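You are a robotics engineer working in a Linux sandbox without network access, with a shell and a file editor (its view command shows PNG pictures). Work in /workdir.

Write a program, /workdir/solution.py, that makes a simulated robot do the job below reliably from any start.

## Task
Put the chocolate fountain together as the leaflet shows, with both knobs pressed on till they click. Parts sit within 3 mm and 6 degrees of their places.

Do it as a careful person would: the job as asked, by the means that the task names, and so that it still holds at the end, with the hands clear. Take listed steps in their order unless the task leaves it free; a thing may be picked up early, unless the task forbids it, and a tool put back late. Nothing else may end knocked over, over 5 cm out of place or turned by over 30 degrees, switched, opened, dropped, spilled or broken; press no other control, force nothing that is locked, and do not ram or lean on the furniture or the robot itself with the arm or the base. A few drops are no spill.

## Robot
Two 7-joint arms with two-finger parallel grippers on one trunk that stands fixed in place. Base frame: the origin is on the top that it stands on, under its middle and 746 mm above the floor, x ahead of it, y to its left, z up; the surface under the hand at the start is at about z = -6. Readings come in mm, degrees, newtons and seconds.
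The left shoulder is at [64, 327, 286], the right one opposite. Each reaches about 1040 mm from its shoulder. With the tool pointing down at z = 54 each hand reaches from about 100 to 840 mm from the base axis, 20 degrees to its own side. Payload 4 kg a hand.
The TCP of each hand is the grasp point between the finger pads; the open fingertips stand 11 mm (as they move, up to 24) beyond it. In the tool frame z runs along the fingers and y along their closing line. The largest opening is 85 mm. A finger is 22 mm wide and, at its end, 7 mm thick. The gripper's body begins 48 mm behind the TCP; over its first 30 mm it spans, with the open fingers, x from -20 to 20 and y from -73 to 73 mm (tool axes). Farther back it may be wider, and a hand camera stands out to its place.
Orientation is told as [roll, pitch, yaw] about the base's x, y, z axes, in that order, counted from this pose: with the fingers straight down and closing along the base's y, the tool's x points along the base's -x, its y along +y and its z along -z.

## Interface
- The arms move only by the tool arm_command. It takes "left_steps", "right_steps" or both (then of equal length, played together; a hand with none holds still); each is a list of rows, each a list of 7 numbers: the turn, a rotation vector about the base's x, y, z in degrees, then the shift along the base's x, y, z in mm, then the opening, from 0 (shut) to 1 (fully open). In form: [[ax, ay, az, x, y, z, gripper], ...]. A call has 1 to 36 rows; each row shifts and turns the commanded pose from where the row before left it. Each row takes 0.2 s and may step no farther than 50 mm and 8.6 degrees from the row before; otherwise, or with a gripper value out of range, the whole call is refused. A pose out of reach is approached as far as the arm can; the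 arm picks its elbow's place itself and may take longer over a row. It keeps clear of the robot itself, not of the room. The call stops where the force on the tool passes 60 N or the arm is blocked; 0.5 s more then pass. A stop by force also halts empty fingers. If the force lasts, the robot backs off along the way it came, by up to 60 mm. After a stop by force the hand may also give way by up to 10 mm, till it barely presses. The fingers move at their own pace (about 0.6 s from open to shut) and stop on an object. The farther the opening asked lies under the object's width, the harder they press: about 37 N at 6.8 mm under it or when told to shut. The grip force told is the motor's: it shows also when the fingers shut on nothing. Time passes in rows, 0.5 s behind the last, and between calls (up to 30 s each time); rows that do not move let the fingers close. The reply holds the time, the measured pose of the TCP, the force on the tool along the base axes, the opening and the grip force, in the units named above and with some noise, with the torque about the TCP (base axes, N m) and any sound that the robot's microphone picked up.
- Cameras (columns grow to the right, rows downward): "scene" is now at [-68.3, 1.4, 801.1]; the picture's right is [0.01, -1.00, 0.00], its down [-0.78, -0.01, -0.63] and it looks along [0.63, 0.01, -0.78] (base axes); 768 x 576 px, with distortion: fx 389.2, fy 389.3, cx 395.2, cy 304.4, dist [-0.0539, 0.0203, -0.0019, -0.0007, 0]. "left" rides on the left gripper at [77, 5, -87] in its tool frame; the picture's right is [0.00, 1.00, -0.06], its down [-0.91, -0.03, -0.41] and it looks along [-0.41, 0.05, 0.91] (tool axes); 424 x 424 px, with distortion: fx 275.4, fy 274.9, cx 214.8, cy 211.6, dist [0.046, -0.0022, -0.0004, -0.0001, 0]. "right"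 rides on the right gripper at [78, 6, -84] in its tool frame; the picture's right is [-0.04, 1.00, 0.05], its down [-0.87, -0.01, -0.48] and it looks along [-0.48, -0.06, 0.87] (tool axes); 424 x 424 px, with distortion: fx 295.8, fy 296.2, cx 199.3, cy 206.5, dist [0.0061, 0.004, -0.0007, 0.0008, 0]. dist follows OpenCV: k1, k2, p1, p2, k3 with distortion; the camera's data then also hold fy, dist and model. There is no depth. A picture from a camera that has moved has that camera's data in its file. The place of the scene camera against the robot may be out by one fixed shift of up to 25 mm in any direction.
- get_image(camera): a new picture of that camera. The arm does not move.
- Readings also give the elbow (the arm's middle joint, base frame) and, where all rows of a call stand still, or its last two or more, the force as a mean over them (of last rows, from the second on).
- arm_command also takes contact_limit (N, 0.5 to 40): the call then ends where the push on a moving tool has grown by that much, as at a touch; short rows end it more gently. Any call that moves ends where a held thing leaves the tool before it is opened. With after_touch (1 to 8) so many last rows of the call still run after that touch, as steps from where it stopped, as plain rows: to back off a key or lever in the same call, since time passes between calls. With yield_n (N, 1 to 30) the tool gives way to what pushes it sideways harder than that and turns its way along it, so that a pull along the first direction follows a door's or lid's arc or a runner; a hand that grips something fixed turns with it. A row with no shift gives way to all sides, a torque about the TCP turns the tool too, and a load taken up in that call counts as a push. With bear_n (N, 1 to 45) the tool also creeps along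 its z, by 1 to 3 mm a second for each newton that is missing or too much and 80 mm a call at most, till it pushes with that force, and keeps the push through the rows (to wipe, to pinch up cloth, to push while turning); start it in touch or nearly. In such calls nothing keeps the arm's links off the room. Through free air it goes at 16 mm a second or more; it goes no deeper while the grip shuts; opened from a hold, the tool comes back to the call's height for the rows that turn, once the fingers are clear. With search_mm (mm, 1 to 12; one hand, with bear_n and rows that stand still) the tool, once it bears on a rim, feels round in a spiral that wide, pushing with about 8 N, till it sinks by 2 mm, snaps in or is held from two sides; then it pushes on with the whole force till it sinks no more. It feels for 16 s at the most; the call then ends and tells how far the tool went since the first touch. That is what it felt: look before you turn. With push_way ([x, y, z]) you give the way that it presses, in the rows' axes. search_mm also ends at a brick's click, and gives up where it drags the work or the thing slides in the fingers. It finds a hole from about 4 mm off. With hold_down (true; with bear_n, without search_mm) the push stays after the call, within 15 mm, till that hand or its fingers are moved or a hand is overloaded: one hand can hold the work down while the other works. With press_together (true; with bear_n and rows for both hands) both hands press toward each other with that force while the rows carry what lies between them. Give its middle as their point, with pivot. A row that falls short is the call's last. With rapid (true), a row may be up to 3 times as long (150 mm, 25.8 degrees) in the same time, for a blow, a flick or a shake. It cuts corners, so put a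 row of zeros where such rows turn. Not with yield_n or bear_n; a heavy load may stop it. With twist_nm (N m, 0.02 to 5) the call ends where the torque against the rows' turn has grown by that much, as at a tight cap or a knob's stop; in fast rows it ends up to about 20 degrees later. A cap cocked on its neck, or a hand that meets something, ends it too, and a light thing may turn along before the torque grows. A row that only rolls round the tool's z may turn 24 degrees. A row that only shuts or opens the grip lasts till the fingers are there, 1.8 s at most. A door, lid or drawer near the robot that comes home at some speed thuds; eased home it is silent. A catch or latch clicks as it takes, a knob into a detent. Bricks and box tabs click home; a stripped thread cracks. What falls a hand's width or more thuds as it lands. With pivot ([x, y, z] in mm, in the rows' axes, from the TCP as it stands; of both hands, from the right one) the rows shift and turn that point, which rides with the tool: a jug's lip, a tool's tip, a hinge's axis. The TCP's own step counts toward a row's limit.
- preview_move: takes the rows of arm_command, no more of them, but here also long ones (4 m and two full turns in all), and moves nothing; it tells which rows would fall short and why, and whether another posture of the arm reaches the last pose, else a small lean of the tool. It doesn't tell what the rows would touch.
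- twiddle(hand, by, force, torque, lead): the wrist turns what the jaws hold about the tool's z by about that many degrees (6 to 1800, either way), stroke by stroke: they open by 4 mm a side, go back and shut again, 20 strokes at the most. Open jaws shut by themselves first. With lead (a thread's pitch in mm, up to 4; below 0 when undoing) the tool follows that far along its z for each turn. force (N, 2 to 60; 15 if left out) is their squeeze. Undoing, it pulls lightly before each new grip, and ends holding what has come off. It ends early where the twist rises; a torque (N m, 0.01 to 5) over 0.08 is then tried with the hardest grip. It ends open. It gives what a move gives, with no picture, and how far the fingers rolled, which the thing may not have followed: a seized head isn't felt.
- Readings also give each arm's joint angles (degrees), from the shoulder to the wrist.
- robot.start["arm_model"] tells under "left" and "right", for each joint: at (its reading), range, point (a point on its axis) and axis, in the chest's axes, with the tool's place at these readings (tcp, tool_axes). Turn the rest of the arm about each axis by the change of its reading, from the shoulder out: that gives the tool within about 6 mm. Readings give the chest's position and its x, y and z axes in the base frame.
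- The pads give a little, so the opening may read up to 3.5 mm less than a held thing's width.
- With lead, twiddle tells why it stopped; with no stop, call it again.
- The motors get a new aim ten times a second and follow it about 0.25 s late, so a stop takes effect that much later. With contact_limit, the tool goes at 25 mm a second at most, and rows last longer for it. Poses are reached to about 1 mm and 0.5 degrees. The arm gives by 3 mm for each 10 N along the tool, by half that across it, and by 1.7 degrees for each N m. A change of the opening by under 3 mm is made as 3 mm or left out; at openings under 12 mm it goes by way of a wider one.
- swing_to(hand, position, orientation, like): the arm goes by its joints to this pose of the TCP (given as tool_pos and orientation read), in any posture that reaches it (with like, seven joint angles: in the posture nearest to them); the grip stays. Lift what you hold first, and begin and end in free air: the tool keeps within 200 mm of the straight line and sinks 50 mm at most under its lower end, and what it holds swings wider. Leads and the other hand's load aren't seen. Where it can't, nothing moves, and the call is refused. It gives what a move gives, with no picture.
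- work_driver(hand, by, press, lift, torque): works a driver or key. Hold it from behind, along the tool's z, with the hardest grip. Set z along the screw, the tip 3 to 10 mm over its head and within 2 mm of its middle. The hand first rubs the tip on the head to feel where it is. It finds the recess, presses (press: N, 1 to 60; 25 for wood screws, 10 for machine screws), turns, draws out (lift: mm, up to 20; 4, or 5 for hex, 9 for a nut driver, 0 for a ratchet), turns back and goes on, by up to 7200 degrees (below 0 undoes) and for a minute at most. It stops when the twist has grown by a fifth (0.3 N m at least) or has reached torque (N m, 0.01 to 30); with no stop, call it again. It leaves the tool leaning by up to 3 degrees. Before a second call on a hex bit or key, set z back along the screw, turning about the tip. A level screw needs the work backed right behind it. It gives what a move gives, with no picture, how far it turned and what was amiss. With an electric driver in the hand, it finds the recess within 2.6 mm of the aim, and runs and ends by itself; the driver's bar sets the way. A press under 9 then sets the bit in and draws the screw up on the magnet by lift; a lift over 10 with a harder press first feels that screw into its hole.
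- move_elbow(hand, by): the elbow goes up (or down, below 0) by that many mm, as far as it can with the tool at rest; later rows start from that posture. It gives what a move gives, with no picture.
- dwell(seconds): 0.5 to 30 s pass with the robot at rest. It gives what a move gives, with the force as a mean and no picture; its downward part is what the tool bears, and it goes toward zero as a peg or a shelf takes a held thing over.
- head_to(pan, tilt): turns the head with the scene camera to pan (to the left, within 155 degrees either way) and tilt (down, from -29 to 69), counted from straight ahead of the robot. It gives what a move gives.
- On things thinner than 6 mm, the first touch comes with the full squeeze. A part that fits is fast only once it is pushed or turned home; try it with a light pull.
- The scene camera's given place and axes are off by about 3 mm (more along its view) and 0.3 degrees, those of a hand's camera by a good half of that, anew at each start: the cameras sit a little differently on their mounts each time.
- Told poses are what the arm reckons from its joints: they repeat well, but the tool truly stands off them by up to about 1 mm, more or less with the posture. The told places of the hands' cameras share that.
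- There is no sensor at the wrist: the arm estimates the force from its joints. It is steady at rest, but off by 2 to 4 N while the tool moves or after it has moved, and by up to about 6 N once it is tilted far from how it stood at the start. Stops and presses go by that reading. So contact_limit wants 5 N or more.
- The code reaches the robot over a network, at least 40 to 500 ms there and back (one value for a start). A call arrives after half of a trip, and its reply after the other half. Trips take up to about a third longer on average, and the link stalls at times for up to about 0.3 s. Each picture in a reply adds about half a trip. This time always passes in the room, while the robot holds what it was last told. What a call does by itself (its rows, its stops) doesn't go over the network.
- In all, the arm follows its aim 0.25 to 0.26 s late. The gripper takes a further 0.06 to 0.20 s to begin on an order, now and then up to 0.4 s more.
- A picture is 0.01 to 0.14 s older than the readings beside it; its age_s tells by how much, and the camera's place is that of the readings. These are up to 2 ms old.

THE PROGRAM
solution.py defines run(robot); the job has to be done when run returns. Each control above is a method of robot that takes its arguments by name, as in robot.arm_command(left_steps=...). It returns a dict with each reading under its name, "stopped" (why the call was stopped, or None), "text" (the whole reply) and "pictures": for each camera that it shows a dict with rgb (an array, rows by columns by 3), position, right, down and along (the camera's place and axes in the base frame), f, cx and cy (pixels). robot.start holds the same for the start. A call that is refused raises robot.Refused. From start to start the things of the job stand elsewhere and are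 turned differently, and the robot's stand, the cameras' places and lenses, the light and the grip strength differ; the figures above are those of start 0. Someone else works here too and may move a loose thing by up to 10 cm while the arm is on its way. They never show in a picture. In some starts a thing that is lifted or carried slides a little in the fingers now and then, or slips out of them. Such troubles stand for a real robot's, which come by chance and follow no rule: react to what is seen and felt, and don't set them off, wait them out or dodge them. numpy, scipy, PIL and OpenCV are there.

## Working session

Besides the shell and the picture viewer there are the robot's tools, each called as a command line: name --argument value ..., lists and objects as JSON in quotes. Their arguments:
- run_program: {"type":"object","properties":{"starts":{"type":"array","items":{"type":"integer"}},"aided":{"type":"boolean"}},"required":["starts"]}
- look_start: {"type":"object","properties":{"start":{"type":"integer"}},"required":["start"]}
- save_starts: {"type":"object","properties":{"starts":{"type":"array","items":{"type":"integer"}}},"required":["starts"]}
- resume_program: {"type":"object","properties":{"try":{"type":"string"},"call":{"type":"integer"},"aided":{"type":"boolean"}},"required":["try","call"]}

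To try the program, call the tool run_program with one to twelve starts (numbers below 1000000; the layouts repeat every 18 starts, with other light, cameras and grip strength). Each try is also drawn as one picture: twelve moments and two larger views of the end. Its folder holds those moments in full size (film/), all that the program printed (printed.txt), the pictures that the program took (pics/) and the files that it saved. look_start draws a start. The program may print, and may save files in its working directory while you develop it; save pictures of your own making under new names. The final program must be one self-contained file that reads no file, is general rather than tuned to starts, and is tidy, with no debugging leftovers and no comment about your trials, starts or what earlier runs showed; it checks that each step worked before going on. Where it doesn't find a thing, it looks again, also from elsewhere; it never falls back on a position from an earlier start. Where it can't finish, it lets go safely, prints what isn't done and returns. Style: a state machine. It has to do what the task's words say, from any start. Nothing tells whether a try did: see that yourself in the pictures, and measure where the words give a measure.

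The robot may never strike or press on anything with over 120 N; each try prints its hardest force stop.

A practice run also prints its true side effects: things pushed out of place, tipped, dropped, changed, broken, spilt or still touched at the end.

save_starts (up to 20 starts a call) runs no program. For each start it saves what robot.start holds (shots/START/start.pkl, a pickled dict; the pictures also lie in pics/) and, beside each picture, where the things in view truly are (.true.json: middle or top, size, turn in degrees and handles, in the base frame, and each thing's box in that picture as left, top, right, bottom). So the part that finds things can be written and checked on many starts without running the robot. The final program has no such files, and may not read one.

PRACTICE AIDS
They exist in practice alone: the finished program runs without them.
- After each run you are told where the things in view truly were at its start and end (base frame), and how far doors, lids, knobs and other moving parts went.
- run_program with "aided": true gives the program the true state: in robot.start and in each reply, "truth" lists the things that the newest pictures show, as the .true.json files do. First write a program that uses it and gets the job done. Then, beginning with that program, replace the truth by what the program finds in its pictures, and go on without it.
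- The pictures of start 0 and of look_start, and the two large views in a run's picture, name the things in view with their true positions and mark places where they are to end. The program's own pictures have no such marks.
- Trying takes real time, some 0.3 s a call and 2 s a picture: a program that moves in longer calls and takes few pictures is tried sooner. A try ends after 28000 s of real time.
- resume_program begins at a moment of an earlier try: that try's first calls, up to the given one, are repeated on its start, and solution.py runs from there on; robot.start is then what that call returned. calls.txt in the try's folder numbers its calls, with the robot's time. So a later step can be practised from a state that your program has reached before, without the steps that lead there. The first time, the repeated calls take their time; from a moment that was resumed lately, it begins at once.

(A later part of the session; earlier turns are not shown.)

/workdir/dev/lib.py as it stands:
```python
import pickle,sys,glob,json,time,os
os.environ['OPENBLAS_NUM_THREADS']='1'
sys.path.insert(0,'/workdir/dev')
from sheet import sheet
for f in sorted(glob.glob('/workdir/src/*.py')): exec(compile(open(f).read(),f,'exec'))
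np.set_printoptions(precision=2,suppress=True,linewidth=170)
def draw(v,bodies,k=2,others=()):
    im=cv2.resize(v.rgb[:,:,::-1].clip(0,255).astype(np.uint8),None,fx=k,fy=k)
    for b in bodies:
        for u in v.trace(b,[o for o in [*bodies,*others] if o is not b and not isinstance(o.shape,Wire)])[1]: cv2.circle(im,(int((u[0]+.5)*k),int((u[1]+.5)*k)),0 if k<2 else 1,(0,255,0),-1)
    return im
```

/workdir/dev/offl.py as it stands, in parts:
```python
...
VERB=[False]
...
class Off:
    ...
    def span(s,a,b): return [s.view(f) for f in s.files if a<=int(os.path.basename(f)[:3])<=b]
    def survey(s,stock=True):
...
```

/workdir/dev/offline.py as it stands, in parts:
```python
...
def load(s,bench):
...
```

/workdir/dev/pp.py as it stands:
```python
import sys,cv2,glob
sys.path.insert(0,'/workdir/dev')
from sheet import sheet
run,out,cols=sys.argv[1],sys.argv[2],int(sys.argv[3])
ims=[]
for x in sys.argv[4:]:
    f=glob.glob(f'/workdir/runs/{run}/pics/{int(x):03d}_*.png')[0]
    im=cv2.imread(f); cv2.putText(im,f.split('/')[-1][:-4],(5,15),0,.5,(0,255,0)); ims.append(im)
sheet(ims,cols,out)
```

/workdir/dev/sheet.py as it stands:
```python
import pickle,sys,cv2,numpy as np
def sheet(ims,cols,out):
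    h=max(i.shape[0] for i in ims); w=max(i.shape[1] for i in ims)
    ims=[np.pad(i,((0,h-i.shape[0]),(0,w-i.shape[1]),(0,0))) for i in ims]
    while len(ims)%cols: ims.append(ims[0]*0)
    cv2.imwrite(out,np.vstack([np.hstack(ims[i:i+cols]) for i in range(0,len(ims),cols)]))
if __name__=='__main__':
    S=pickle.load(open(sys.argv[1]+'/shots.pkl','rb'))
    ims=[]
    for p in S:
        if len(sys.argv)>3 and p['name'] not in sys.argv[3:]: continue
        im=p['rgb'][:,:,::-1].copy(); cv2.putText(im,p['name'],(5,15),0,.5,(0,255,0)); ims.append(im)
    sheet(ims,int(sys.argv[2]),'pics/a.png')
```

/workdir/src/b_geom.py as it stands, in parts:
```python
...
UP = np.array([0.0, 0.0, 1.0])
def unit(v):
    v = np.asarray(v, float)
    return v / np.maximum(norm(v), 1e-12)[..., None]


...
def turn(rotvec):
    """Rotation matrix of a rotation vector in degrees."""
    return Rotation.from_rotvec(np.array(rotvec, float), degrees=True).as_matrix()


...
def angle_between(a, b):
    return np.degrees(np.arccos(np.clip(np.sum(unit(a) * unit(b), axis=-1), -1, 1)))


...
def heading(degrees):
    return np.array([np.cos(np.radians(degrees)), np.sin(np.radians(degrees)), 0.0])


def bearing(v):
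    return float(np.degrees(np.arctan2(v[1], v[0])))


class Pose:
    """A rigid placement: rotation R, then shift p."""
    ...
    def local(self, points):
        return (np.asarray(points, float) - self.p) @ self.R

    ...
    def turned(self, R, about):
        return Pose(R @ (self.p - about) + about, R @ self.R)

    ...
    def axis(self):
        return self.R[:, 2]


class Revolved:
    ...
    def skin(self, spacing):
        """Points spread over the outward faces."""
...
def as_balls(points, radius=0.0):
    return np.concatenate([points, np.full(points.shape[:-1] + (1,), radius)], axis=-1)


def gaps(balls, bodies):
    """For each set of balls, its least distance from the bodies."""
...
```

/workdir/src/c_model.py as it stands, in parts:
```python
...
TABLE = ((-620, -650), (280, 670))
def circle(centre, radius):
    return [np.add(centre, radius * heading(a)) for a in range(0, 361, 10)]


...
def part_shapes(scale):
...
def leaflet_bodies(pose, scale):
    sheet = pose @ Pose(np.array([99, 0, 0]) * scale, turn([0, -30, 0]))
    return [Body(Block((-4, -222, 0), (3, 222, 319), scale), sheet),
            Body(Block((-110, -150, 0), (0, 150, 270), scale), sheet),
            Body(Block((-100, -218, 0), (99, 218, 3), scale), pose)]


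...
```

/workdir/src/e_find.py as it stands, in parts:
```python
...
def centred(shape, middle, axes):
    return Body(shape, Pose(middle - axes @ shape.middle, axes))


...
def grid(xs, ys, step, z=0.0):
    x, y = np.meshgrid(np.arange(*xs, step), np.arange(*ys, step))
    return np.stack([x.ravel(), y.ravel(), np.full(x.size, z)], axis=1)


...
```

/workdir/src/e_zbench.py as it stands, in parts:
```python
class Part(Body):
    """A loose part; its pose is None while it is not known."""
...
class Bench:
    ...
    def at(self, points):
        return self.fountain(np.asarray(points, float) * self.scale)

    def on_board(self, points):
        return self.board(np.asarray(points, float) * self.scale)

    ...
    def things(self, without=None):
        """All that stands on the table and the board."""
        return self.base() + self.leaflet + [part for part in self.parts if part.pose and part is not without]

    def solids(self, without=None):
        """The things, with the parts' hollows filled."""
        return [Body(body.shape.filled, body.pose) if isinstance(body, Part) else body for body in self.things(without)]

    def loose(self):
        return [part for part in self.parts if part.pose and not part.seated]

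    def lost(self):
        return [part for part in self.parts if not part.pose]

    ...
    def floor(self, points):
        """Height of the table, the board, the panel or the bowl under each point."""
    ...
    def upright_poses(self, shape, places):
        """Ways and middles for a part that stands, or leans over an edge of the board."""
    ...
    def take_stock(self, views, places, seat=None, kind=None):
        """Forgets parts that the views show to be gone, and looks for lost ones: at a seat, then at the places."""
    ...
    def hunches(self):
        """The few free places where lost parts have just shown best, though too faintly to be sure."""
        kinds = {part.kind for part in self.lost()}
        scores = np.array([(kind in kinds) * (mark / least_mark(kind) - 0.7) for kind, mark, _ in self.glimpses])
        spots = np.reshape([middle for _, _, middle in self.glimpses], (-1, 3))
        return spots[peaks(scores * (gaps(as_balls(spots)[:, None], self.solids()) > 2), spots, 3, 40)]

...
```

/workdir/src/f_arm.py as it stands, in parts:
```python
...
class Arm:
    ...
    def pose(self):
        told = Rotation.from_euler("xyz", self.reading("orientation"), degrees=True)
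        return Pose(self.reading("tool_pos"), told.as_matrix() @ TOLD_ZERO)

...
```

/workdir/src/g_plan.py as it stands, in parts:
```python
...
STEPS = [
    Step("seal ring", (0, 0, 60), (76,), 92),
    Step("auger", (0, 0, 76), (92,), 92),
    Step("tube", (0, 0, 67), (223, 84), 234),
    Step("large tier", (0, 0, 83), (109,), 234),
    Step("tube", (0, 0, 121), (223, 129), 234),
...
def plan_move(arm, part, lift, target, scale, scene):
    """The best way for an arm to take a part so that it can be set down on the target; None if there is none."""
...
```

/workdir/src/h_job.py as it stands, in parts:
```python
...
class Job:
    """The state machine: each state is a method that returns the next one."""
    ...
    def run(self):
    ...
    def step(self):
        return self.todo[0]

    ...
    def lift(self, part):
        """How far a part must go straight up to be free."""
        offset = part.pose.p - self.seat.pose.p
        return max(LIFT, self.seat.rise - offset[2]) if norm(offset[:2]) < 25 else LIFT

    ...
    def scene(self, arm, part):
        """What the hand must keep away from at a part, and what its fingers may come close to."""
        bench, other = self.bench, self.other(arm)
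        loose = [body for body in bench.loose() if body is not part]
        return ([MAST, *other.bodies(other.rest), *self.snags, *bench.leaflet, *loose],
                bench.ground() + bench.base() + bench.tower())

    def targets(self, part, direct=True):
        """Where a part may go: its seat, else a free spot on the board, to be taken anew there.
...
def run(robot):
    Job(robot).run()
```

```bash
cd /workdir && cat > dev/truejob.py <<'EOF'
exec(open('/workdir/dev/offl.py').read())
TN={'tower tube':'tube','large fountain tier':'large tier','medium fountain tier':'medium tier','small fountain tier':'small tier','fountain crown':'crown'}
def truejob(n,step):
    start=pickle.load(open(f'/workdir/shots/{n}/start.pkl','rb')); j=Job(type('R',(),{'start':start})); b=j.bench
    T={}
    for f in glob.glob(f'/workdir/shots/{n}/pics/*.true.json'):
        for t in json.load(open(f))['things']: T[(t['name'],tuple(t['centre']))]=t
    T=list(T.values()); g=lambda nm:[t for t in T if t['name']==nm][0]
    b.scale=s=max(g('fountain work board')['size'])/841.5; t=g('chocolate fountain base'); R=turn(UP*(t['yaw']-90))
    b.fountain=b.board=Pose(np.r_[t['centre'][:2],t['foot_top_z'][0]]-R@[0,37.5*s,0],R)
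    t=g('chocolate fountain leaflet'); b.leaflet=leaflet_bodies(Pose(np.r_[t['centre'][:2],t['foot_top_z'][0]],turn(UP*(t['yaw']-90))),t['size'][0]/434)
    sh=part_shapes(s)
    for t in T:
        k=TN.get(t['name'],t['name'])
        if k in sh:
            p=Part(k,sh[k]); c=np.array(t['centre']); p.pose=Pose(np.r_[c[:2],b.floor(c[None])[0]]); b.parts.append(p)
    for st in STEPS:
        while sum(p.kind==st.kind for p in b.parts)<sum(q.kind==st.kind for q in STEPS): b.parts.append(Part(st.kind,sh[st.kind]))
    for st in STEPS[:step]:
        p=sorted([p for p in b.parts if p.kind==st.kind and not p.seated],key=lambda p:bool(p.pose))[0]; p.seated=True; p.pose=Pose(b.at(st.seat))
    j.todo=j.todo[step:]; j.unseen=[]
    return j
EOF
cat > dev/moved.py <<'EOF'
exec(open('/workdir/dev/truejob.py').read())
from multiprocessing import Pool
def one(i):
    rng=np.random.default_rng(i); n=97+i%18; step=int(rng.integers(11)); j=truejob(n,step); b=j.bench
    ps=[p for p in b.loose() if p.kind==j.step.kind]
    if not ps: return None
    p=ps[rng.integers(len(ps))]
    for _ in range(200):
        c=p.pose.p+rng.uniform(30,100)*heading(rng.uniform(0,360)); ring=np.array(circle(c,p.shape.radius*.7)); fl=b.floor(ring)
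        if np.ptp(fl)>1 or fl[0]>b.fountain.p[2]+1: continue
        c[2]=fl[0]
        col=np.concatenate([np.array(circle(c+UP*z,p.shape.radius)) for z in range(3,200,6)])
        gap=gaps(as_balls(col),b.solids(p))
        if gap>GAP and gaps(as_balls((c+5*UP)[None]),b.solids(p))>0: break
    else: return None
    if gap>45: return (i,n,p.kind,round(float(gap)),'far',0)
    p.pose=Pose(c); t0=time.process_time()
    res='none'
    for k,t in enumerate(j.targets(p)):
        if any(plan_move(a,p,j.lift(p),t,b.scale,j.scene(a,p)) for a in j.arms): res='direct' if k==0 else 'aside'; break
        if k>=1: break
    near=min(b.things(p),key=lambda x:gaps(as_balls(col),[x]))
    return (i,n,p.kind,round(float(gap)),res,round(time.process_time()-t0),getattr(near,'kind','leaflet' if near in b.leaflet else type(near.shape).__name__),(b.fountain.local(c)/b.scale)[:2].round().tolist(),c[:2].round().tolist())
GAP=6
if __name__=='__main__':
  ids=range(int(sys.argv[1]),int(sys.argv[2])) if len(sys.argv)==3 else map(int,sys.argv[1].split(','))
  with Pool(2) as P:
    R=[r for r in P.map(one,ids,1) if r]
  print(collections.Counter(r[4] for r in R))
  for r in R:
    if r[4] in('none','aside') or len(sys.argv)==2: print(r)
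EOF
time python3 dev/moved.py 0 300
```

```text
Counter({'far': 152, 'direct': 145, 'none': 1})
(94, 101, 'seal ring', 20, 'none', 8, 'auger', [-150.0, 217.0], [436.0, 124.0])
real	0m43.243s
user	1m24.521s
sys	0m0.209s
```

```bash
cd /workdir && time python3 dev/moved.py 300 3300
```

```text
Counter({'far': 1577, 'direct': 1401, 'none': 4, 'aside': 3})
(509, 102, 'motor knob', 6, 'none', 10, 'Block', [85.0, 94.0], [676.0, 20.0])
(1192, 101, 'seal ring', 19, 'none', 9, 'leaflet', [-165.0, 212.0], [421.0, 120.0])
(1565, 114, 'tube', 12, 'aside', 5, 'Revolved', [137.0, 4.0], [669.0, -14.0])
(1946, 99, 'tube', 7, 'aside', 6, 'Revolved', [129.0, 17.0], [651.0, 5.0])
(2584, 107, 'seal ring', 6, 'none', 7, 'Block', [-18.0, 210.0], [571.0, 77.0])
(2772, 97, 'tube', 17, 'aside', 5, 'Revolved', [136.0, 35.0], [661.0, 21.0])
(3160, 107, 'seal ring', 14, 'none', 7, 'auger', [-83.0, 261.0], [511.0, 126.0])
real	8m26.396s
user	16m36.814s
sys	0m1.478s
```

```bash
cd /workdir && cat > dev/gripmap.py <<'EOF'
exec(open('/workdir/dev/truejob.py').read())
from multiprocessing import Pool
n,step=int(sys.argv[1]),int(sys.argv[2]); j=truejob(n,step); b=j.bench
p=[p for p in b.loose() if p.kind==j.step.kind][0]
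for q in b.loose():
    if q is not p: q.pose=None
def one(a):
    az,r=a
    c=b.fountain(heading(az)*(103.1*b.scale+p.shape.radius+r)); c[2]=b.fountain.p[2]
    ring=np.array(circle(c+UP*5,p.shape.radius))
    if gaps(as_balls(np.concatenate([ring,Pose(c)(p.shape.skin(6))])),b.solids(p))<0: return ' '
    p.pose=Pose(c)
    for k,t in enumerate(j.targets(p)):
        pl=min(filter(None,[plan_move(a,p,j.lift(p),t,b.scale,j.scene(a,p)) for a in j.arms]),key=lambda x:x.cost,default=None)
        if pl: return '.' if k==0 else 'a'
        if k>=1: return 'X'
AZ=range(-180,180,15); RS=(-15,-10,-5,0,4,8,12,16,20,25,30,40)
with Pool(2) as P: R=P.map(one,[(a,r) for r in RS for a in AZ],4)
print(p.kind,n,b.fountain.p.round()); print('gap\\az '+''.join('%4d'%a if i%2==0 else '' for i,a in enumerate(AZ)))
for i,r in enumerate(RS): print('%4d     '%r+' '.join(R[i*len(AZ):(i+1)*len(AZ)]))
EOF
time python3 dev/gripmap.py 119 10
```

```text
Still running in the background as job /tmp/bash_jobs.1000/80de6412e896 (pid 11982).
```

```bash
cd /workdir && for s in 115 116 117 118 119 120 121 122; do echo "== $s"; ls runs/032_start$s/pics/*.png | xargs -n1 basename | sed 's/.png//; s/_left/l/; s/_right/r/; s/_scene/SCENE/' | tr '\n' ' '; echo; done; head -5 runs/032_start121/calls.txt
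```

```text
== 115
000l 000r 000SCENE 009SCENE 012l 014l 018l 025l 027l 031l 034l 039r 042r 048r 052r 054r 059r 061r 066l 069l 071l 084l 085r 088l 089r 103l 104r 113l 116l 118l 131l 132r 135l 136r 146l 147r 155l 159l 161l 170l 171r 174l 175r 180l 181r 191l 192r 196r 199r 201r 210r 211l 214r 215l 225r 226l 230l 233l 235l 243l 244r 247l 248r 253l 254r 264l 265r 268r 271r 273r 283r 284l 287r 288l 298r 299l 304l 307l 309l 321l 322r 325l 326r 332l 333r 342l 343r 347r 351r 353r 362r 363l 366r 367l 377r 378l 383r 386r 389r 396r 397l 400r 401l 411r 412l 416l 419l 421l 430l 431r 434l 435r 444l 445r 463l 466l 470l 473l 481l 487SCENE 489l 492l 494l 500l 501r 504l 505r 515l 516r 
== 116
000l 000r 000SCENE 008SCENE 011l 013l 016l 018l 023l 030l 033l 037r 039r 044r 047r 051r 055r 057r 064l 067l 070l 080l 081r 084l 085r 098l 099r 103l 106l 108l 117l 118r 121l 122r 132l 133r 138l 141l 144l 154l 155r 158l 159r 164l 165r 175l 176r 180r 183r 185r 195r 196l 199r 200l 210r 211l 215l 218l 220l 231l 232r 235l 236r 241l 242r 252l 253r 262r 265r 267r 276r 278r 281r 284SCENE 286r 289r 291r 301r 302l 305r 306l 315r 316l 325l 328l 330l 342l 343r 346l 347r 352l 353r 363l 364r 368r 371r 373r 383r 384l 387r 388l 398r 399l 403r 406r 408r 417r 418l 421r 422l 431r 432l 438l 441l 443l 454l 455r 458l 459r 469l 470r 488l 491l 493l 499l 500r 503l 504r 513l 514r 
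== 117
000l 000r 000SCENE 009SCENE 012l 016l 020l 025l 034l 043l 047l 053r 056r 060r 062r 065r 071r 076r 082l 086l 088l 099l 100r 103l 104r 117l 118r 122l 125l 127l 140l 141r 144l 145r 155l 156r 165l 169l 171l 179l 180r 183l 184r 189l 190r 200l 201r 205r 208r 210r 218r 219l 222r 223l 233r 234l 241l 244l 246l 255l 256r 259l 260r 265l 266r 276l 277r 282r 286r 288r 296r 297l 300r 301l 311r 312l 319l 322l 324l 335l 336r 339l 340r 345l 346r 355l 356r 361r 364r 369r 374r 377r 379SCENE 382r 385r 387r 397r 398l 401r 402l 411r 412l 417r 420r 423r 431r 432l 435r 436l 445r 446l 451l 454l 456l 467l 468r 471l 472r 479l 480r 497l 500l 502l 512l 513r 516l 517r 527l 528r 
== 118
000l 000r 000SCENE 008SCENE 011l 014l 017l 021l 023l 027l 030l 034r 037r 040r 044r 047r 051r 055r 059l 062l 065l 080l 081r 084l 085r 099l 100r 109r 113r 115r 124r 125l 129r 130l 140r 141l 146l 149l 151l 160l 161r 165l 166r 171l 172r 182l 183r 187r 190r 192r 203r 204l 208r 209l 218r 219l 228l 231l 233l 241l 242r 245l 246r 252l 253r 262l 263r 267r 270r 272r 282r 284r 286r 288SCENE 290r 293r 295r 304r 305l 308r 309l 319r 320l 323r 326r 328r 336r 337l 340r 341l 346r 347l 357r 358l 362r 365r 367r 377r 378l 381r 382l 391r 392l 399r 402r 404r 412r 413l 416r 417l 426r 427l 432l 435l 437l 447l 449l 451l 453l 458l 460SCENE 465r 468r 470r 479r 480l 483r 484l 494r 495l 512l 515l 517l 523l 524r 527l 528r 537l 538r 
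== 119
000l 000r 000SCENE 008SCENE 011l 015l 019l 021l 024l 026l 032l 037r 040r 044r 048r 055r 059r 062r 068r 072r 074r 085r 086l 089r 090l 135r 136l 143r 147r 149r 151r 153r 157SCENE 161l 164l 166l 175l 176r 179l 180r 193l 194r 202r 205r 207r 220r 221l 224r 225l 234r 235l 244l 247l 250l 259l 260r 264l 265r 270l 271r 281l 282r 285r 288r 290r 298r 299l 302r 303l 313r 314l 317l 320l 322l 333l 334r 337l 338r 344l 345r 354l 355r 362r 365r 367r 375r 376l 379r 380l 390r 391l 398l 402l 404l 413l 414r 417l 418r 423l 424r 434l 435r 440r 443r 445r 455r 456l 459r 460l 469r 470l 477r 480r 482r 490r 491l 494r 495l 505r 506l 509l 512l 514l 521l 522r 525l 526r 534l 535r 553r 556r 560r 563r 567r 569SCENE 574l 579l 584l 588l 592l 595l 599l 602l 609r 611r 616r 619r 625r 627r 633r 635r 638SCENE 643l 647l 651l 656l 661l 665l 668l 673l 679r 683r 688r 695r 701r 704r 709r 712r 714SCENE 719l 724l 728l 730l 737l 739l 744l 746l 752r 756r 761r 763r 765r 768r 770r 776r 780SCENE 785l 789l 791l 795l 799l 804l 807l 810l 814r 817r 822r 826r 833r 837r 842r 848r 850SCENE 
== 120
000l 000r 000SCENE 010SCENE 013l 016l 019l 024l 028l 030l 037l 042r 045r 049r 051r 054r 058r 061r 066l 069l 071l 084l 085r 088l 089r 103l 104r 111l 114l 116l 125l 126r 129l 130r 140l 141r 146l 151l 154l 158l 161SCENE 163l 167l 169l 177l 178r 181l 182r 187l 188r 198l 199r 205r 208r 210r 220r 221l 224r 225l 235r 236l 242l 245l 247l 255l 256r 259l 260r 265l 266r 276l 277r 282r 285r 287r 296r 297l 300r 301l 311r 312l 319l 323l 325l 334l 335r 338l 339r 345l 346r 355l 356r 361r 364r 366r 374r 375l 378r 379l 389r 390l 395r 398r 400r 410r 411l 414r 415l 425r 426l 429l 432l 434l 444l 445r 448l 449r 459l 460r 477l 480l 482l 489l 490r 493l 494r 503l 504r 
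== 121
000l 000r 000SCENE 009SCENE 012l 015l 019l 021l 025l 031l 038l 043r 046r 048r 053r 056r 060r 067r 073l 076l 078l 090l 091r 095l 096r 109l 110r 121r 124r 126r 137r 138l 141r 142l 152r 153l 158l 161l 163l 175l 176r 179l 181r 186l 187r 197l 198r 209r 212r 214r 226r 227l 231r 232l 241r 242l 249l 252l 254l 262l 263r 266l 267r 273l 274r 283l 284r 287r 292r 294r 299r 303SCENE 305r 308r 310r 318r 319l 322r 323l 332r 333l 340l 343l 345l 354l 358l 362l 364SCENE 366l 369l 371l 380l 381r 384l 385r 390l 391r 400l 401r 406r 409r 411r 419r 421r 424r 427r 430r 432SCENE 434r 437r 439r 447r 448l 451r 452l 462r 463l 468r 471r 473r 483r 484l 487r 488l 497r 498l 501l 504l 507l 514l 515r 518l 519r 528l 529r 546l 549l 551l 560l 561r 564l 565r 575l 576r 
== 122
000l 000r 000SCENE 008SCENE 011l 013l 017l 021l 023l 026l 031l 037r 039r 043r 045r 048r 051r 054r 062l 065l 068l 072l 081l 087l 094l 103l 109r 111r 115r 118r 127r 131r 136r 140SCENE 147l 149l 153l 157l 161l 163l 168l 172l 176r 179r 184r 190r 193r 196r 200r 204r 206SCENE 213l 215l 218l 222l 225l 229l 236l 241l 248r 252r 257r 265r 271r 275r 279r 284r 286SCENE 289r 292r 294r 305r 306l 309r 310l 323r 324l 329l 332l 334l 345l 346r 349l 350r 359l 360r 370r 373r 375r 387r 388l 391r 392l 397r 398l 407r 408l 416r 419r 421r 429r 430l 433r 434l 444r 445l 448l 451l 453l 463l 464r 468l 469r 474l 475r 484l 485r 492r 495r 497r 505r 506l 509r 510l 519r 520l 525l 531l 533l 536l 538SCENE 541l 544l 546l 555l 556r 559l 560r 565l 566r 575l 576r 582r 585r 587r 594r 595l 598r 599l 608r 609l 614r 617r 619r 626r 627l 630r 631l 640r 641l 644l 648l 650l 657l 658r 661l 662r 671l 672r 686l 689l 691l 702l 703r 706l 707r 716l 717r 
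1 1.3 s arm_command
2 3.1 s arm_command
3 7.8 s swing_to
4 12.6 s swing_to
5 20.4 s swing_to
```

```bash
cd /workdir && python3 dev/pp.py 032_start122 /tmp/s1.png 4 62 65 68 72 289 292 294 305 && python3 dev/pp.py 032_start119 /tmp/s2.png 4 85 86 89 90 135 136 143 147 && sed -n 85,140p runs/032_start119/calls.txt | cut -c1-110; cat /tmp/bash_jobs.1000/80de6412e896/stdout
```

```text
85 232.2 s arm_command
86 233.5 s arm_command
87 235.2 s arm_command
88 236.5 s arm_command
89 238.2 s arm_command
90 239.4 s arm_command
91 241.2 s arm_command
92 242.4 s arm_command
93 244.1 s arm_command
94 245.4 s arm_command
95 247.1 s arm_command
96 248.4 s arm_command
97 250.0 s arm_command
98 251.4 s arm_command
99 253.1 s arm_command
100 254.3 s arm_command
101 256.0 s arm_command
102 257.4 s arm_command
103 259.0 s arm_command
104 260.1 s arm_command
105 262.0 s arm_command
106 263.0 s arm_command
107 265.0 s arm_command
108 267.5 s arm_command
109 268.8 s arm_command
110 269.2 s get_image
111 269.7 s get_image
112 274.1 s arm_command
113 275.4 s arm_command
114 279.2 s swing_to
115 282.9 s swing_to
116 286.2 s swing_to
117 286.6 s get_image
118 289.3 s swing_to
119 291.5 s swing_to
120 291.9 s get_image
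121 294.3 s swing_to
122 294.7 s get_image
123 300.1 s swing_to
124 300.5 s get_image
125 303.6 s swing_to
126 304.0 s get_image
127 306.9 s swing_to
128 309.6 s swing_to
129 310.2 s get_image
130 338.7 s swing_to
131 342.3 s swing_to
132 342.7 s get_image
133 344.6 s arm_command
134 347.3 s arm_command
135 347.8 s get_image
136 350.9 s arm_command
137 351.2 s get_image
138 352.6 s arm_command
139 355.5 s arm_command
140 358.5 s arm_command
motor knob 119 [574. -84.  12.]
gap\az -180-150-120 -90 -60 -30   0  30  60  90 120 150
 -15     X X X . . . . . . X X X X X X               X X
 -10     X X X . . . . . . X X X X X X               X X
  -5     . . . . . . . . . . X X X X X X           X . .
   0     . . . . . . . . . . X X X X X X           X . .
   4     . . . . . . . . . . X X X X X X           X . .
   8     . . . . . . . . . . . X X X . X           X . .
  12     . . . . . . . . . . . X X X . X           . . .
  16     . . . . . . . . . . . . . . . X           . . .
  20     . . . . . . . . . . . . . . . .           . . .
  25     . . . . . . . . . . . . . . . .           . . .
  30     . . . . . . . . . . . . . . . .           . . .
  40     . . . . . . . . . . . . . . . . X       X . . .
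```

View /tmp/s1.png

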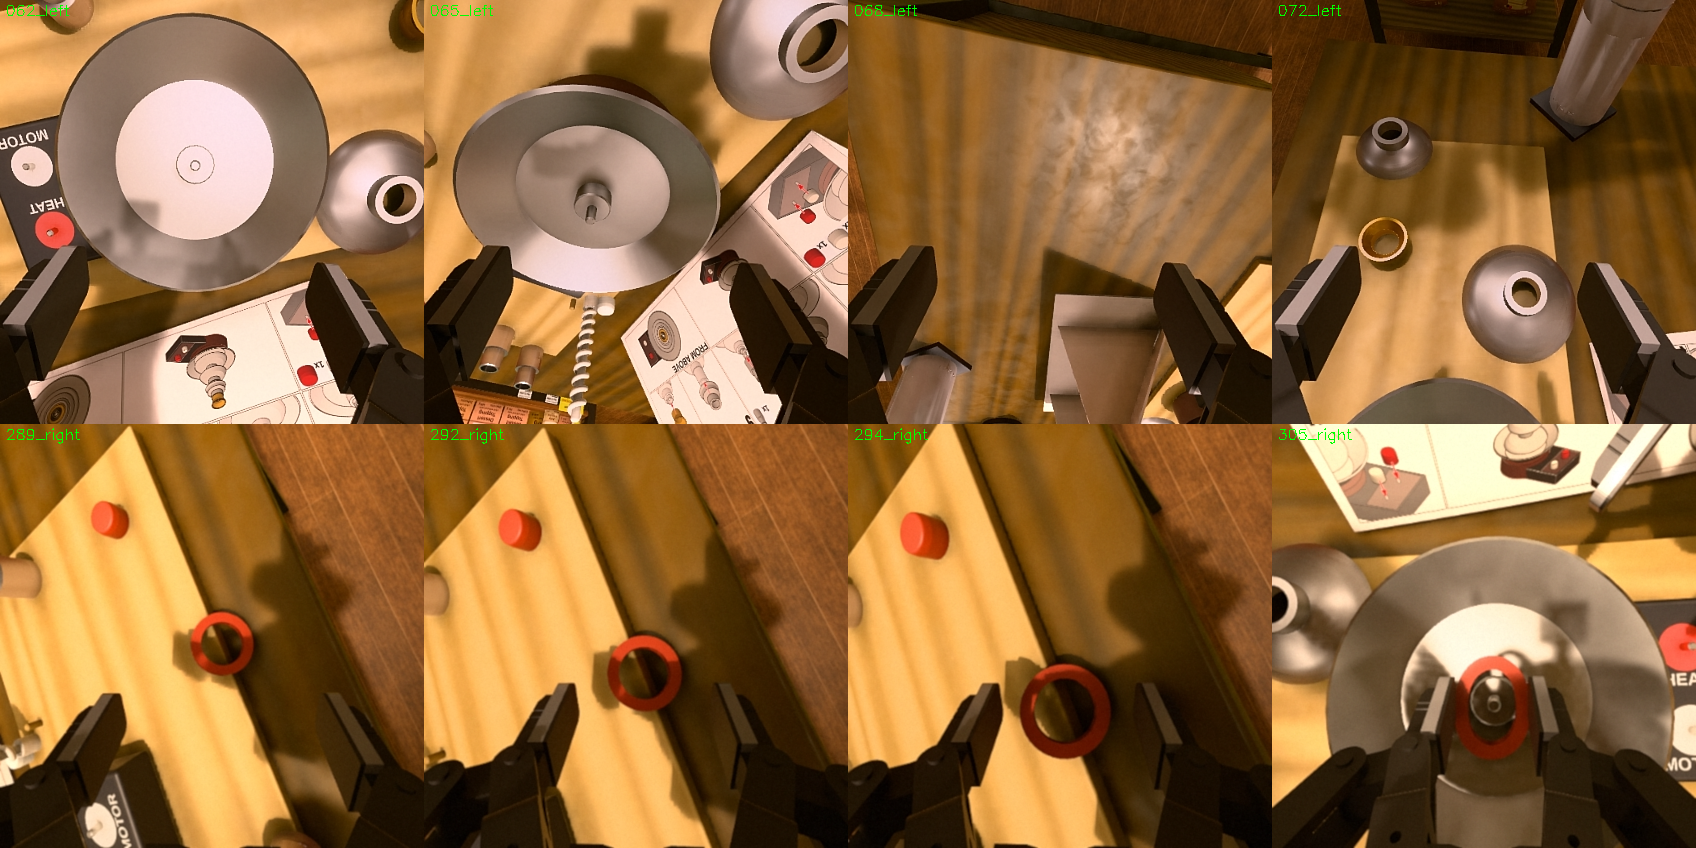

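View /tmp/s2.png

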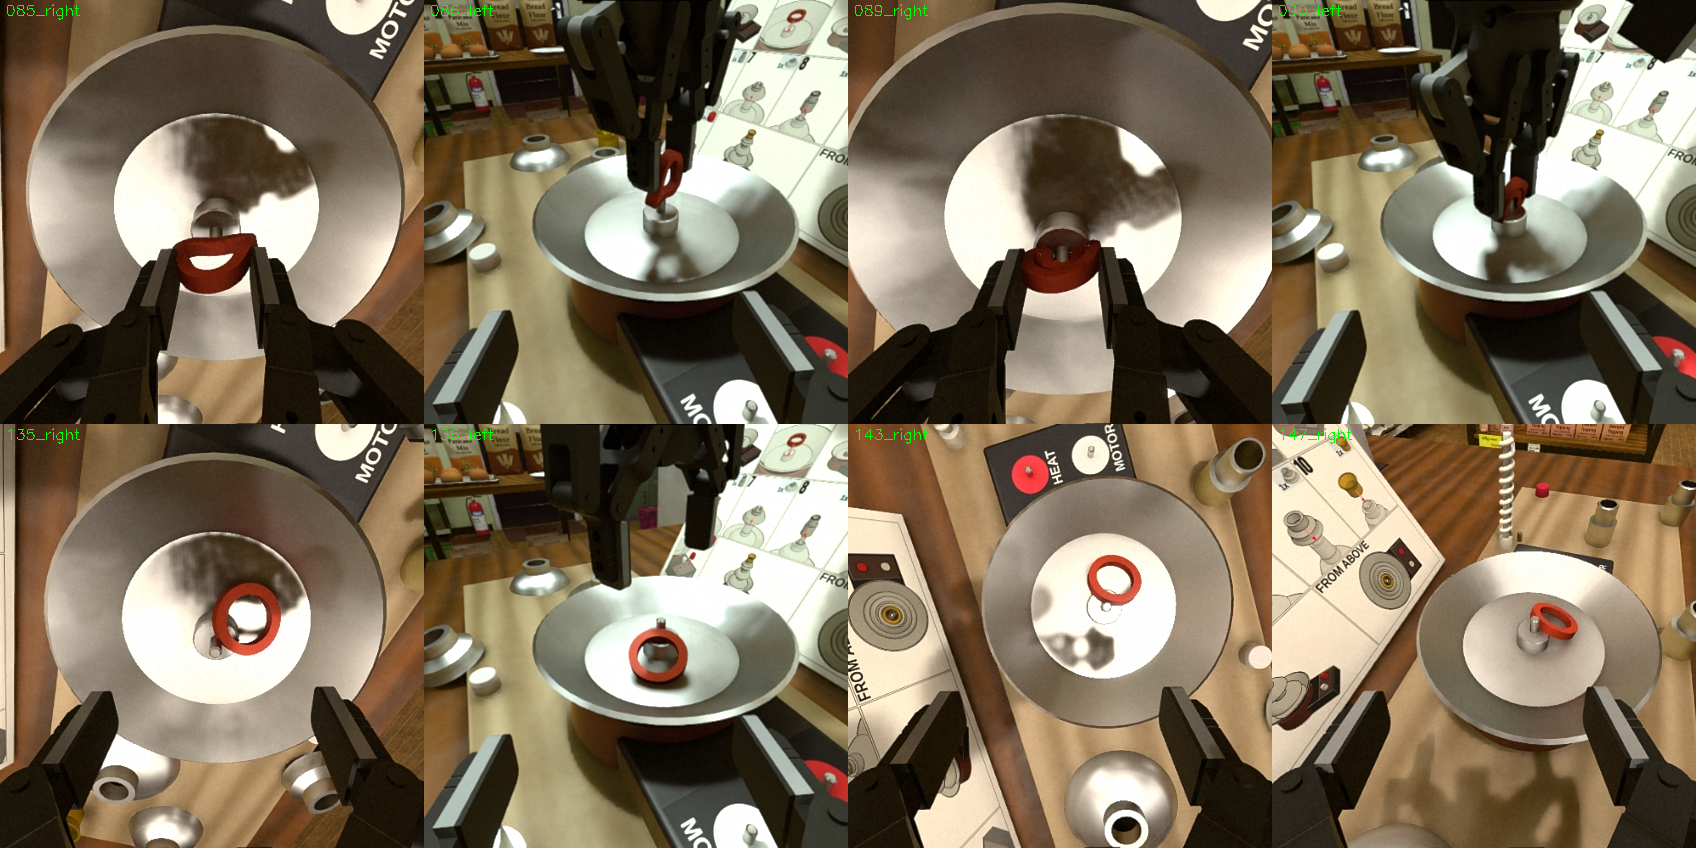

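```bash
cd /workdir && cat > /tmp/t2.py <<'EOF'
exec(open('/workdir/dev/offl.py').read())
o=Off('032_start122'); VERB[0]=True; V=o.survey(True); b=o.job.bench; j=o.job; j.unseen=[]
print([t for t in json.load(open('/workdir/shots/122/pics/000_scene.true.json'))['things'] if t['name']=='seal ring'])
print('lost',[p.kind for p in b.lost()],b.hunches(),b.board_tints)
ring=[p for p in b.parts if p.kind=='seal ring'][0]
if ring.pose:
    print(ring.middle,ring.pose.axis,[plan_move(a,ring,j.lift(ring),j.seat,b.scale,j.scene(a,ring)) is not None for a in j.arms])
places=b.on_board(grid(*zip(*TABLE),3.5))
for a,c in ((62,140),(147,206),(213,286)):
    ring.pose=None; vs=o.span(a,c); b.take_stock(vs,places,j.seat,'seal ring'); print(b.hunches())
    if ring.pose:
        print(ring.middle,ring.pose.axis,[plan_move(a,ring,j.lift(ring),j.seat,b.scale,j.scene(a,ring)) is not None for a in j.arms])
EOF
time python3 /tmp/t2.py | grep -v '^    look'
```

```text
    locate large tier upright_poses 0.74 [ 342.71 -152.81   23.36] 0.0
    locate medium tier upright_poses 0.59 [ 347.1  -413.23   23.36] 0.0
    locate small tier upright_poses 0.63 [ 576.99 -273.84   18.51] 14.36
    locate tube upright_poses 0.61 [ 678.4  -103.64   34.86] 0.0
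    locate tube upright_poses 0.57 [702.38 306.78  34.86] 0.0
    locate tube upright_poses 0.54 [729.82 236.15  34.86] 0.0
    locate crown upright_poses 0.54 [ 428.36 -294.18   17.9 ] 0.0
    locate seal ring upright_poses 0.34 [779.79   9.69   6.49] 18.64
    locate heat knob upright_poses 0.67 [822.44 140.58  13.74] 0.0
    locate motor knob upright_poses 0.57 [545.07 171.53  13.74] 0.0
    locate auger upright_poses 0.48 [565.82 162.85  80.83] 0.0
    locate seal ring fallen_poses 0.37 [779.79   9.69   6.49] 18.64
    locate seal ring propped_poses 0.49 [779.76   9.96   7.73] 36.14
[{'name': 'seal ring', 'centre': [780.0, 9.0, 7.0], 'corners': [[779.0, 29.0, 13.0], [760.0, 5.0, 13.0], [777.0, -11.0, 2.0], [799.0, 16.0, 2.0]], 'top_z': 22.0, 'box': [327, 200, 341, 207]}]
lost [] [] {'scene': array([0.24, 0.46], dtype=float32), 'left': array([0.32, 0.53], dtype=float32), 'right': array([0.32, 0.67], dtype=float32)}
[779.76   9.96   7.73] [ 0.47 -0.36  0.81] [False, False]
    over seal ring 16 [ 0.   -0.08  0.    0.  ] [ 0.23 -0.04  0.46] 2.53
    locate seal ring upright_poses 0.34 [777.08  10.4    9.25] 21.69
    locate seal ring fallen_poses 0.37 [777.08  10.4    9.25] 21.69
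    locate seal ring propped_poses 0.48 [781.11  10.11   5.91] 35.42
[]
[781.11  10.11   5.91] [ 0.46 -0.35  0.81] [False, False]
    over seal ring 17 [-0.08 -0.08 -0.08 -0.08] [0.13 0.25 0.51] 5.02
    locate seal ring upright_poses 0.47 [780.24   8.96   7.39] 32.18
[]
[780.24   8.96   7.39] [ 0.43 -0.31  0.85] [False, False]
    over seal ring 17 [ 0.   -0.08 -0.08  0.  ] [-0.01  0.09  2.18] 2.66
    locate seal ring upright_poses 0.4 [778.99  10.12   5.62] 26.11
[]
[778.99  10.12   5.62] [ 0.33 -0.29  0.9 ] [False, True]
real	1m17.529s
user	1m17.153s
sys	0m0.412s
```

```bash
cd /workdir && cat > /tmp/t3.py <<'EOF'
exec(open('/workdir/dev/truejob.py').read())
import matplotlib
EOF
cat > /tmp/t3.py <<'EOF'
exec(open('/workdir/dev/truejob.py').read())
D=collections.defaultdict(list)
for n in range(97,115):
    j=truejob(n,0); b=j.bench
    print(n,n%18,b.fountain.p.round(),round(bearing(b.fountain.R[:,0])),round(b.scale,3),b.fountain.local(b.leaflet[2].pose.p).round(),round(bearing(b.leaflet[2].pose.R[:,0])),[p.kind for p in b.lost()])
    for p in b.loose(): D[p.kind].append(np.r_[b.fountain.local(p.pose.p)[:2]/b.scale,p.pose.p[:2],gaps(as_balls(p.pose(p.shape.skin(6))),b.solids(p))])
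for k,v in D.items(): v=np.array(v); print(k,v.min(0).round(),v.max(0).round(),np.sort(v[:,0]).round())
EOF
python3 /tmp/t3.py
```

```text
97 7 [526.  -1.  10.] -5 0.977 [-274.   66.  -13.] -3 []
98 8 [533.  23.  13.] 3 0.961 [-281.  -37.  -14.] -3 []
99 9 [524.   4.  12.] -7 0.984 [-278.  -74.  -14.] -3 []
100 10 [ 531. -118.    9.] -3 0.958 [-256.  -78.  -13.] -5 []
101 11 [574. -84.  12.] -1 0.947 [-269.  -61.  -14.] 0 []
102 12 [589. -61.   9.] -5 0.942 [-285.   95.  -13.] 9 []
103 13 [591. -55.   6.] 3 0.932 [-285.   80.  -13.] 7 []
104 14 [510. -65.   5.] -38 0.958 [-275.   78.  -14.] -32 []
105 15 [559. -47.   9.] -7 0.992 [-245.   26.  -14.] -6 []
106 16 [ 596. -108.   11.] -6 0.93 [-263.  -47.  -13.] 0 ['heat knob']
107 17 [ 584. -120.    5.] -1 0.938 [-284.   22.  -14.] 4 []
108 0 [513.   5.   7.] 6 0.973 [-270.   59.  -13.] 5 []
109 1 [ 544. -143.    5.] -3 0.97 [-276.  -32.  -14.] -1 []
110 2 [529. -25.   6.] 0 0.992 [-272.    7.  -14.] -4 []
111 3 [510. -17.   8.] -2 0.953 [-274.   36.  -13.] 5 []
112 4 [590. -24.   9.] -1 0.993 [-274.   17.  -14.] 5 []
113 5 [569.  24.   4.] 0 0.926 [-254.  -21.  -13.] -3 []
114 6 [542. -20.  10.] 1 0.929 [-297.   64.  -13.] -6 []
seal ring [-136.  201.  382.    9.   24.] [174. 413. 780. 400.  60.] [-136. -109.  -95.  -45.  -32.  -31.    3.   36.   49.   62.   92.   95.   97.  139.  142.  155.  165.  174.]
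auger [-112.  213.  397.   81.   -0.] [-59. 268. 566. 257.  58.] [-112. -108. -103. -102. -100.  -99.  -96.  -96.  -95.  -95.  -95.  -88.  -82.  -81.  -73.  -72.  -72.  -59.]
tube [-197.   50.  387. -106.   21.] [242. 431. 853. 423.  60.] [-197. -176. -122. -113. -112. -105. -104. -102.  -82.  -81.  -74.  -68.  -65.  -23.  -17.  -12.   -5.    8.   10.   10.   30.   32.   42.   43.   43.   44.   45.   48.
   68.   70.   76.  111.  118.  126.  127.  147.  149.  154.  155.  160.  161.  161.  162.  162.  163.  164.  193.  219.  221.  225.  226.  227.  229.  242.]
large tier [ -80. -378.  343. -364.   21.] [  54. -180.  555. -154.   55.] [-80. -79. -68. -65. -59. -58. -56. -53. -52. -51. -51. -49. -41. -41. -40. -24. -14.  54.]
medium tier [  20. -409.  347. -491.   22.] [ 168. -171.  733. -197.   60.] [ 20.  42.  50.  74.  90.  93.  97. 102. 121. 122. 135. 136. 139. 142. 147. 160. 164. 168.]
small tier [ 134. -257.  577. -365.   22.] [198.  10. 755. -13.  60.] [134. 136. 143. 147. 151. 154. 156. 161. 162. 163. 163. 164. 167. 167. 190. 191. 193. 198.]
crown [-126. -436.  385. -529.   22.] [ 189. -163.  744. -161.   60.] [-126. -119. -117. -116. -109. -109. -107.  -98.  -95.  -48.  -46.  -39.  -19.   54.   63.   69.   80.  189.]
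heat knob [-111.  -40.  491. -133.   16.] [153. 409. 822. 354.  60.] [-111.  -79.  -38.  -32.    9.    9.   36.   39.   45.  125.  134.  137.  138.  141.  145.  152.  153.]
motor knob [-128. -100.  412. -181.   -0.] [150. 470. 756. 439.  60.] [-128. -127. -122. -105.   -2.    1.   10.   17.   38.   39.   77.   84.   98.  123.  135.  143.  150.  150.]
```

```bash
cd /workdir && cat > dev/hard.py <<'EOF'
exec(open('/workdir/dev/truejob.py').read())
from multiprocessing import Pool
def case(i):
    rng=np.random.default_rng(i); n=97+i%18; step=int(rng.choice([0,0,0,1,2,3,4,5,6,7,8,8,9,9,10,10])); j=truejob(n,step); b=j.bench
    ps=[p for p in b.loose() if p.kind==j.step.kind]
    if not ps: return None
    p=ps[rng.integers(len(ps))]; lean=rng.random()<.4 and p.shape.height<p.shape.radius*1.1
    for _ in range(400):
        c=p.pose.p+rng.uniform(0,150)*heading(rng.uniform(0,360)); ring=np.array(circle(c,p.shape.radius*.5)); fl=b.floor(ring)
        if fl.max()>b.fountain.p[2]+1: continue
        opts=b.upright_poses(p.shape,c[None])
        if lean:
            if len(opts)<2: continue
            pose=centred(p.shape,opts[1][1][0],opts[1][0][0]).pose
            if p.kind=='seal ring':
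                ax=unit(np.cross(UP,pose.axis)); pose=pose.turned(turn(ax*rng.uniform(-4,12)),pose(p.shape.middle))
        else:
            if np.ptp(fl)>1: continue
            pose=Pose(np.r_[c[:2],fl[0]])
        if b.fountain.local(c)[0]>250*b.scale: continue
        col=np.concatenate([np.array(circle(pose.p+UP*z,p.shape.radius)) for z in range(3,200,6)])
        gap=gaps(as_balls(col),b.solids(p))
        if gap>3 and (lean or gap<22) and gaps(as_balls((pose.p+5*UP)[None]),b.solids(p))>0: break
    else: return None
    p.pose=pose; near=min(b.things(p),key=lambda x:gaps(as_balls(col),[x]))
    return j,p,(i,n,p.kind,round(float(gap)),round(angle_between(pose.axis,UP)),getattr(near,'kind','leaflet' if near in b.leaflet else type(near.shape).__name__),(b.fountain.local(c)/b.scale)[:2].round().tolist(),c[:2].round().tolist())
def one(i):
    c=case(i)
    if not c: return None
    j,p,info=c; b=j.bench; res='none'; t0=time.process_time(); pl=None
    for k,t in enumerate(j.targets(p)):
        pl=min(filter(None,[plan_move(a,p,j.lift(p),t,b.scale,j.scene(a,p)) for a in j.arms]),key=lambda x:x.cost,default=None)
        if pl: res='direct' if k==0 else 'aside'; break
        if k>=1: break
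    return (res,*info,round(time.process_time()-t0),pl and (round(float(pl.cost),1),round(float(np.degrees(np.arctan2(pl.grip.axis[0],-pl.grip.axis[2]))))))
if __name__=='__main__':
  ids=range(int(sys.argv[1]),int(sys.argv[2])) if len(sys.argv)==3 else map(int,sys.argv[1].split(','))
  with Pool(2) as P:
    R=[r for r in P.map(one,ids,1) if r]
  print(sorted(collections.Counter((r[3],r[0]) for r in R).items()))
  for r in sorted(R,key=lambda r:(r[0],r[3])):
    if r[0]=='none' or len(sys.argv)==2: print(r)
  print(','.join(str(r[1]) for r in R if r[0]=='none'))
EOF
time python3 dev/hard.py 0 1000
```

```text
Still running in the background as job /tmp/bash_jobs.1000/7173996a668b (pid 13405).
```

```bash
cat /tmp/bash_jobs.1000/7173996a668b/stdout /tmp/bash_jobs.1000/7173996a668b/stderr
```

```text
[(('auger', 'direct'), 60), (('crown', 'direct'), 114), (('heat knob', 'direct'), 104), (('heat knob', 'none'), 3), (('large tier', 'direct'), 61), (('medium tier', 'direct'), 49), (('motor knob', 'direct'), 75), (('motor knob', 'none'), 5), (('seal ring', 'direct'), 161), (('seal ring', 'none'), 11), (('small tier', 'direct'), 49), (('tube', 'aside'), 2), (('tube', 'direct'), 185), (('tube', 'none'), 2)]
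('none', 10, 107, 'heat knob', 4, 0, 'Revolved', [103.0, 63.0], [682.0, -63.0], 11, None)
('none', 100, 107, 'heat knob', 4, 0, 'Revolved', [112.0, 45.0], [690.0, -80.0], 10, None)
('none', 770, 111, 'heat knob', 4, 0, 'Revolved', [92.0, 77.0], [600.0, 54.0], 11, None)
('none', 292, 101, 'motor knob', 4, 0, 'Revolved', [120.0, -14.0], [688.0, -99.0], 9, None)
('none', 493, 104, 'motor knob', 8, 0, 'Block', [-86.0, 90.0], [498.0, 53.0], 12, None)
('none', 509, 102, 'motor knob', 13, 0, 'Revolved', [93.0, 91.0], [684.0, 16.0], 9, None)
('none', 778, 101, 'motor knob', 5, 0, 'Revolved', [116.0, -39.0], [683.0, -122.0], 8, None)
('none', 815, 102, 'motor knob', 14, 0, 'Revolved', [129.0, 20.0], [712.0, -53.0], 8, None)
('none', 23, 102, 'seal ring', 14, 0, 'auger', [-105.0, 297.0], [515.0, 226.0], 7, None)
('none', 47, 108, 'seal ring', 9, 0, 'auger', [-76.0, 271.0], [412.0, 260.0], 8, None)
('none', 65, 108, 'seal ring', 6, 0, 'leaflet', [-223.0, 317.0], [265.0, 289.0], 6, None)
('none', 94, 101, 'seal ring', 7, 0, 'auger', [-67.0, 248.0], [515.0, 153.0], 9, None)
('none', 331, 104, 'seal ring', 39, 23, 'heat knob', [171.0, 307.0], [820.0, 66.0], 0, None)
('none', 389, 108, 'seal ring', 16, 0, 'leaflet', [-235.0, 327.0], [252.0, 297.0], 5, None)
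('none', 421, 104, 'seal ring', 60, 33, 'Revolved', [178.0, 246.0], [790.0, 15.0], 0, None)
('none', 440, 105, 'seal ring', 10, 31, 'tube', [170.0, 332.0], [767.0, 259.0], 0, None)
('none', 688, 101, 'seal ring', 10, 0, 'leaflet', [-164.0, 200.0], [422.0, 109.0], 8, None)
('none', 747, 106, 'seal ring', 3, 0, 'motor knob', [85.0, 460.0], [720.0, 309.0], 3, None)
('none', 800, 105, 'seal ring', 40, 31, 'tube', [168.0, 278.0], [759.0, 206.0], 0, None)
('none', 380, 99, 'tube', 6, 0, 'Revolved', [129.0, 11.0], [650.0, -1.0], 10, None)
('none', 920, 99, 'tube', 3, 0, 'Revolved', [122.0, 28.0], [646.0, 17.0], 8, None)
10,23,47,65,94,100,292,331,380,389,421,440,493,509,688,747,770,778,800,815,920

real	12m39.322s
user	25m4.771s
sys	0m0.698s
```

```bash
cd /workdir && cat > dev/ppm.py <<'EOF'
import sys,cv2,glob
sys.path.insert(0,'/workdir/dev')
from sheet import sheet
out,cols,size=sys.argv[1],int(sys.argv[2]),int(sys.argv[3])
ims=[]
for x in sys.argv[4:]:
    if 'start' in x: run=x; continue
    f=glob.glob(f'/workdir/runs/{run}/pics/{int(x):03d}_*.png')[0]
    im=cv2.resize(cv2.imread(f),(size,size),interpolation=cv2.INTER_AREA); cv2.putText(im,run.split('start')[1]+'/'+f.split('/')[-1][:-4],(5,15),0,.5,(0,255,0)); ims.append(im)
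sheet(ims,cols,out)
EOF
python3 dev/ppm.py /tmp/s1.png 6 280 032_start115 463 466 489 032_start116 267 276 286 032_start117 361 364 382 032_start118 272 282 290 437 449 465 032_start120 146 151 163 032_start121 287 292 305 345 354 366 411 421 434 032_start122 525 531 541
```

```text
(no output)
```

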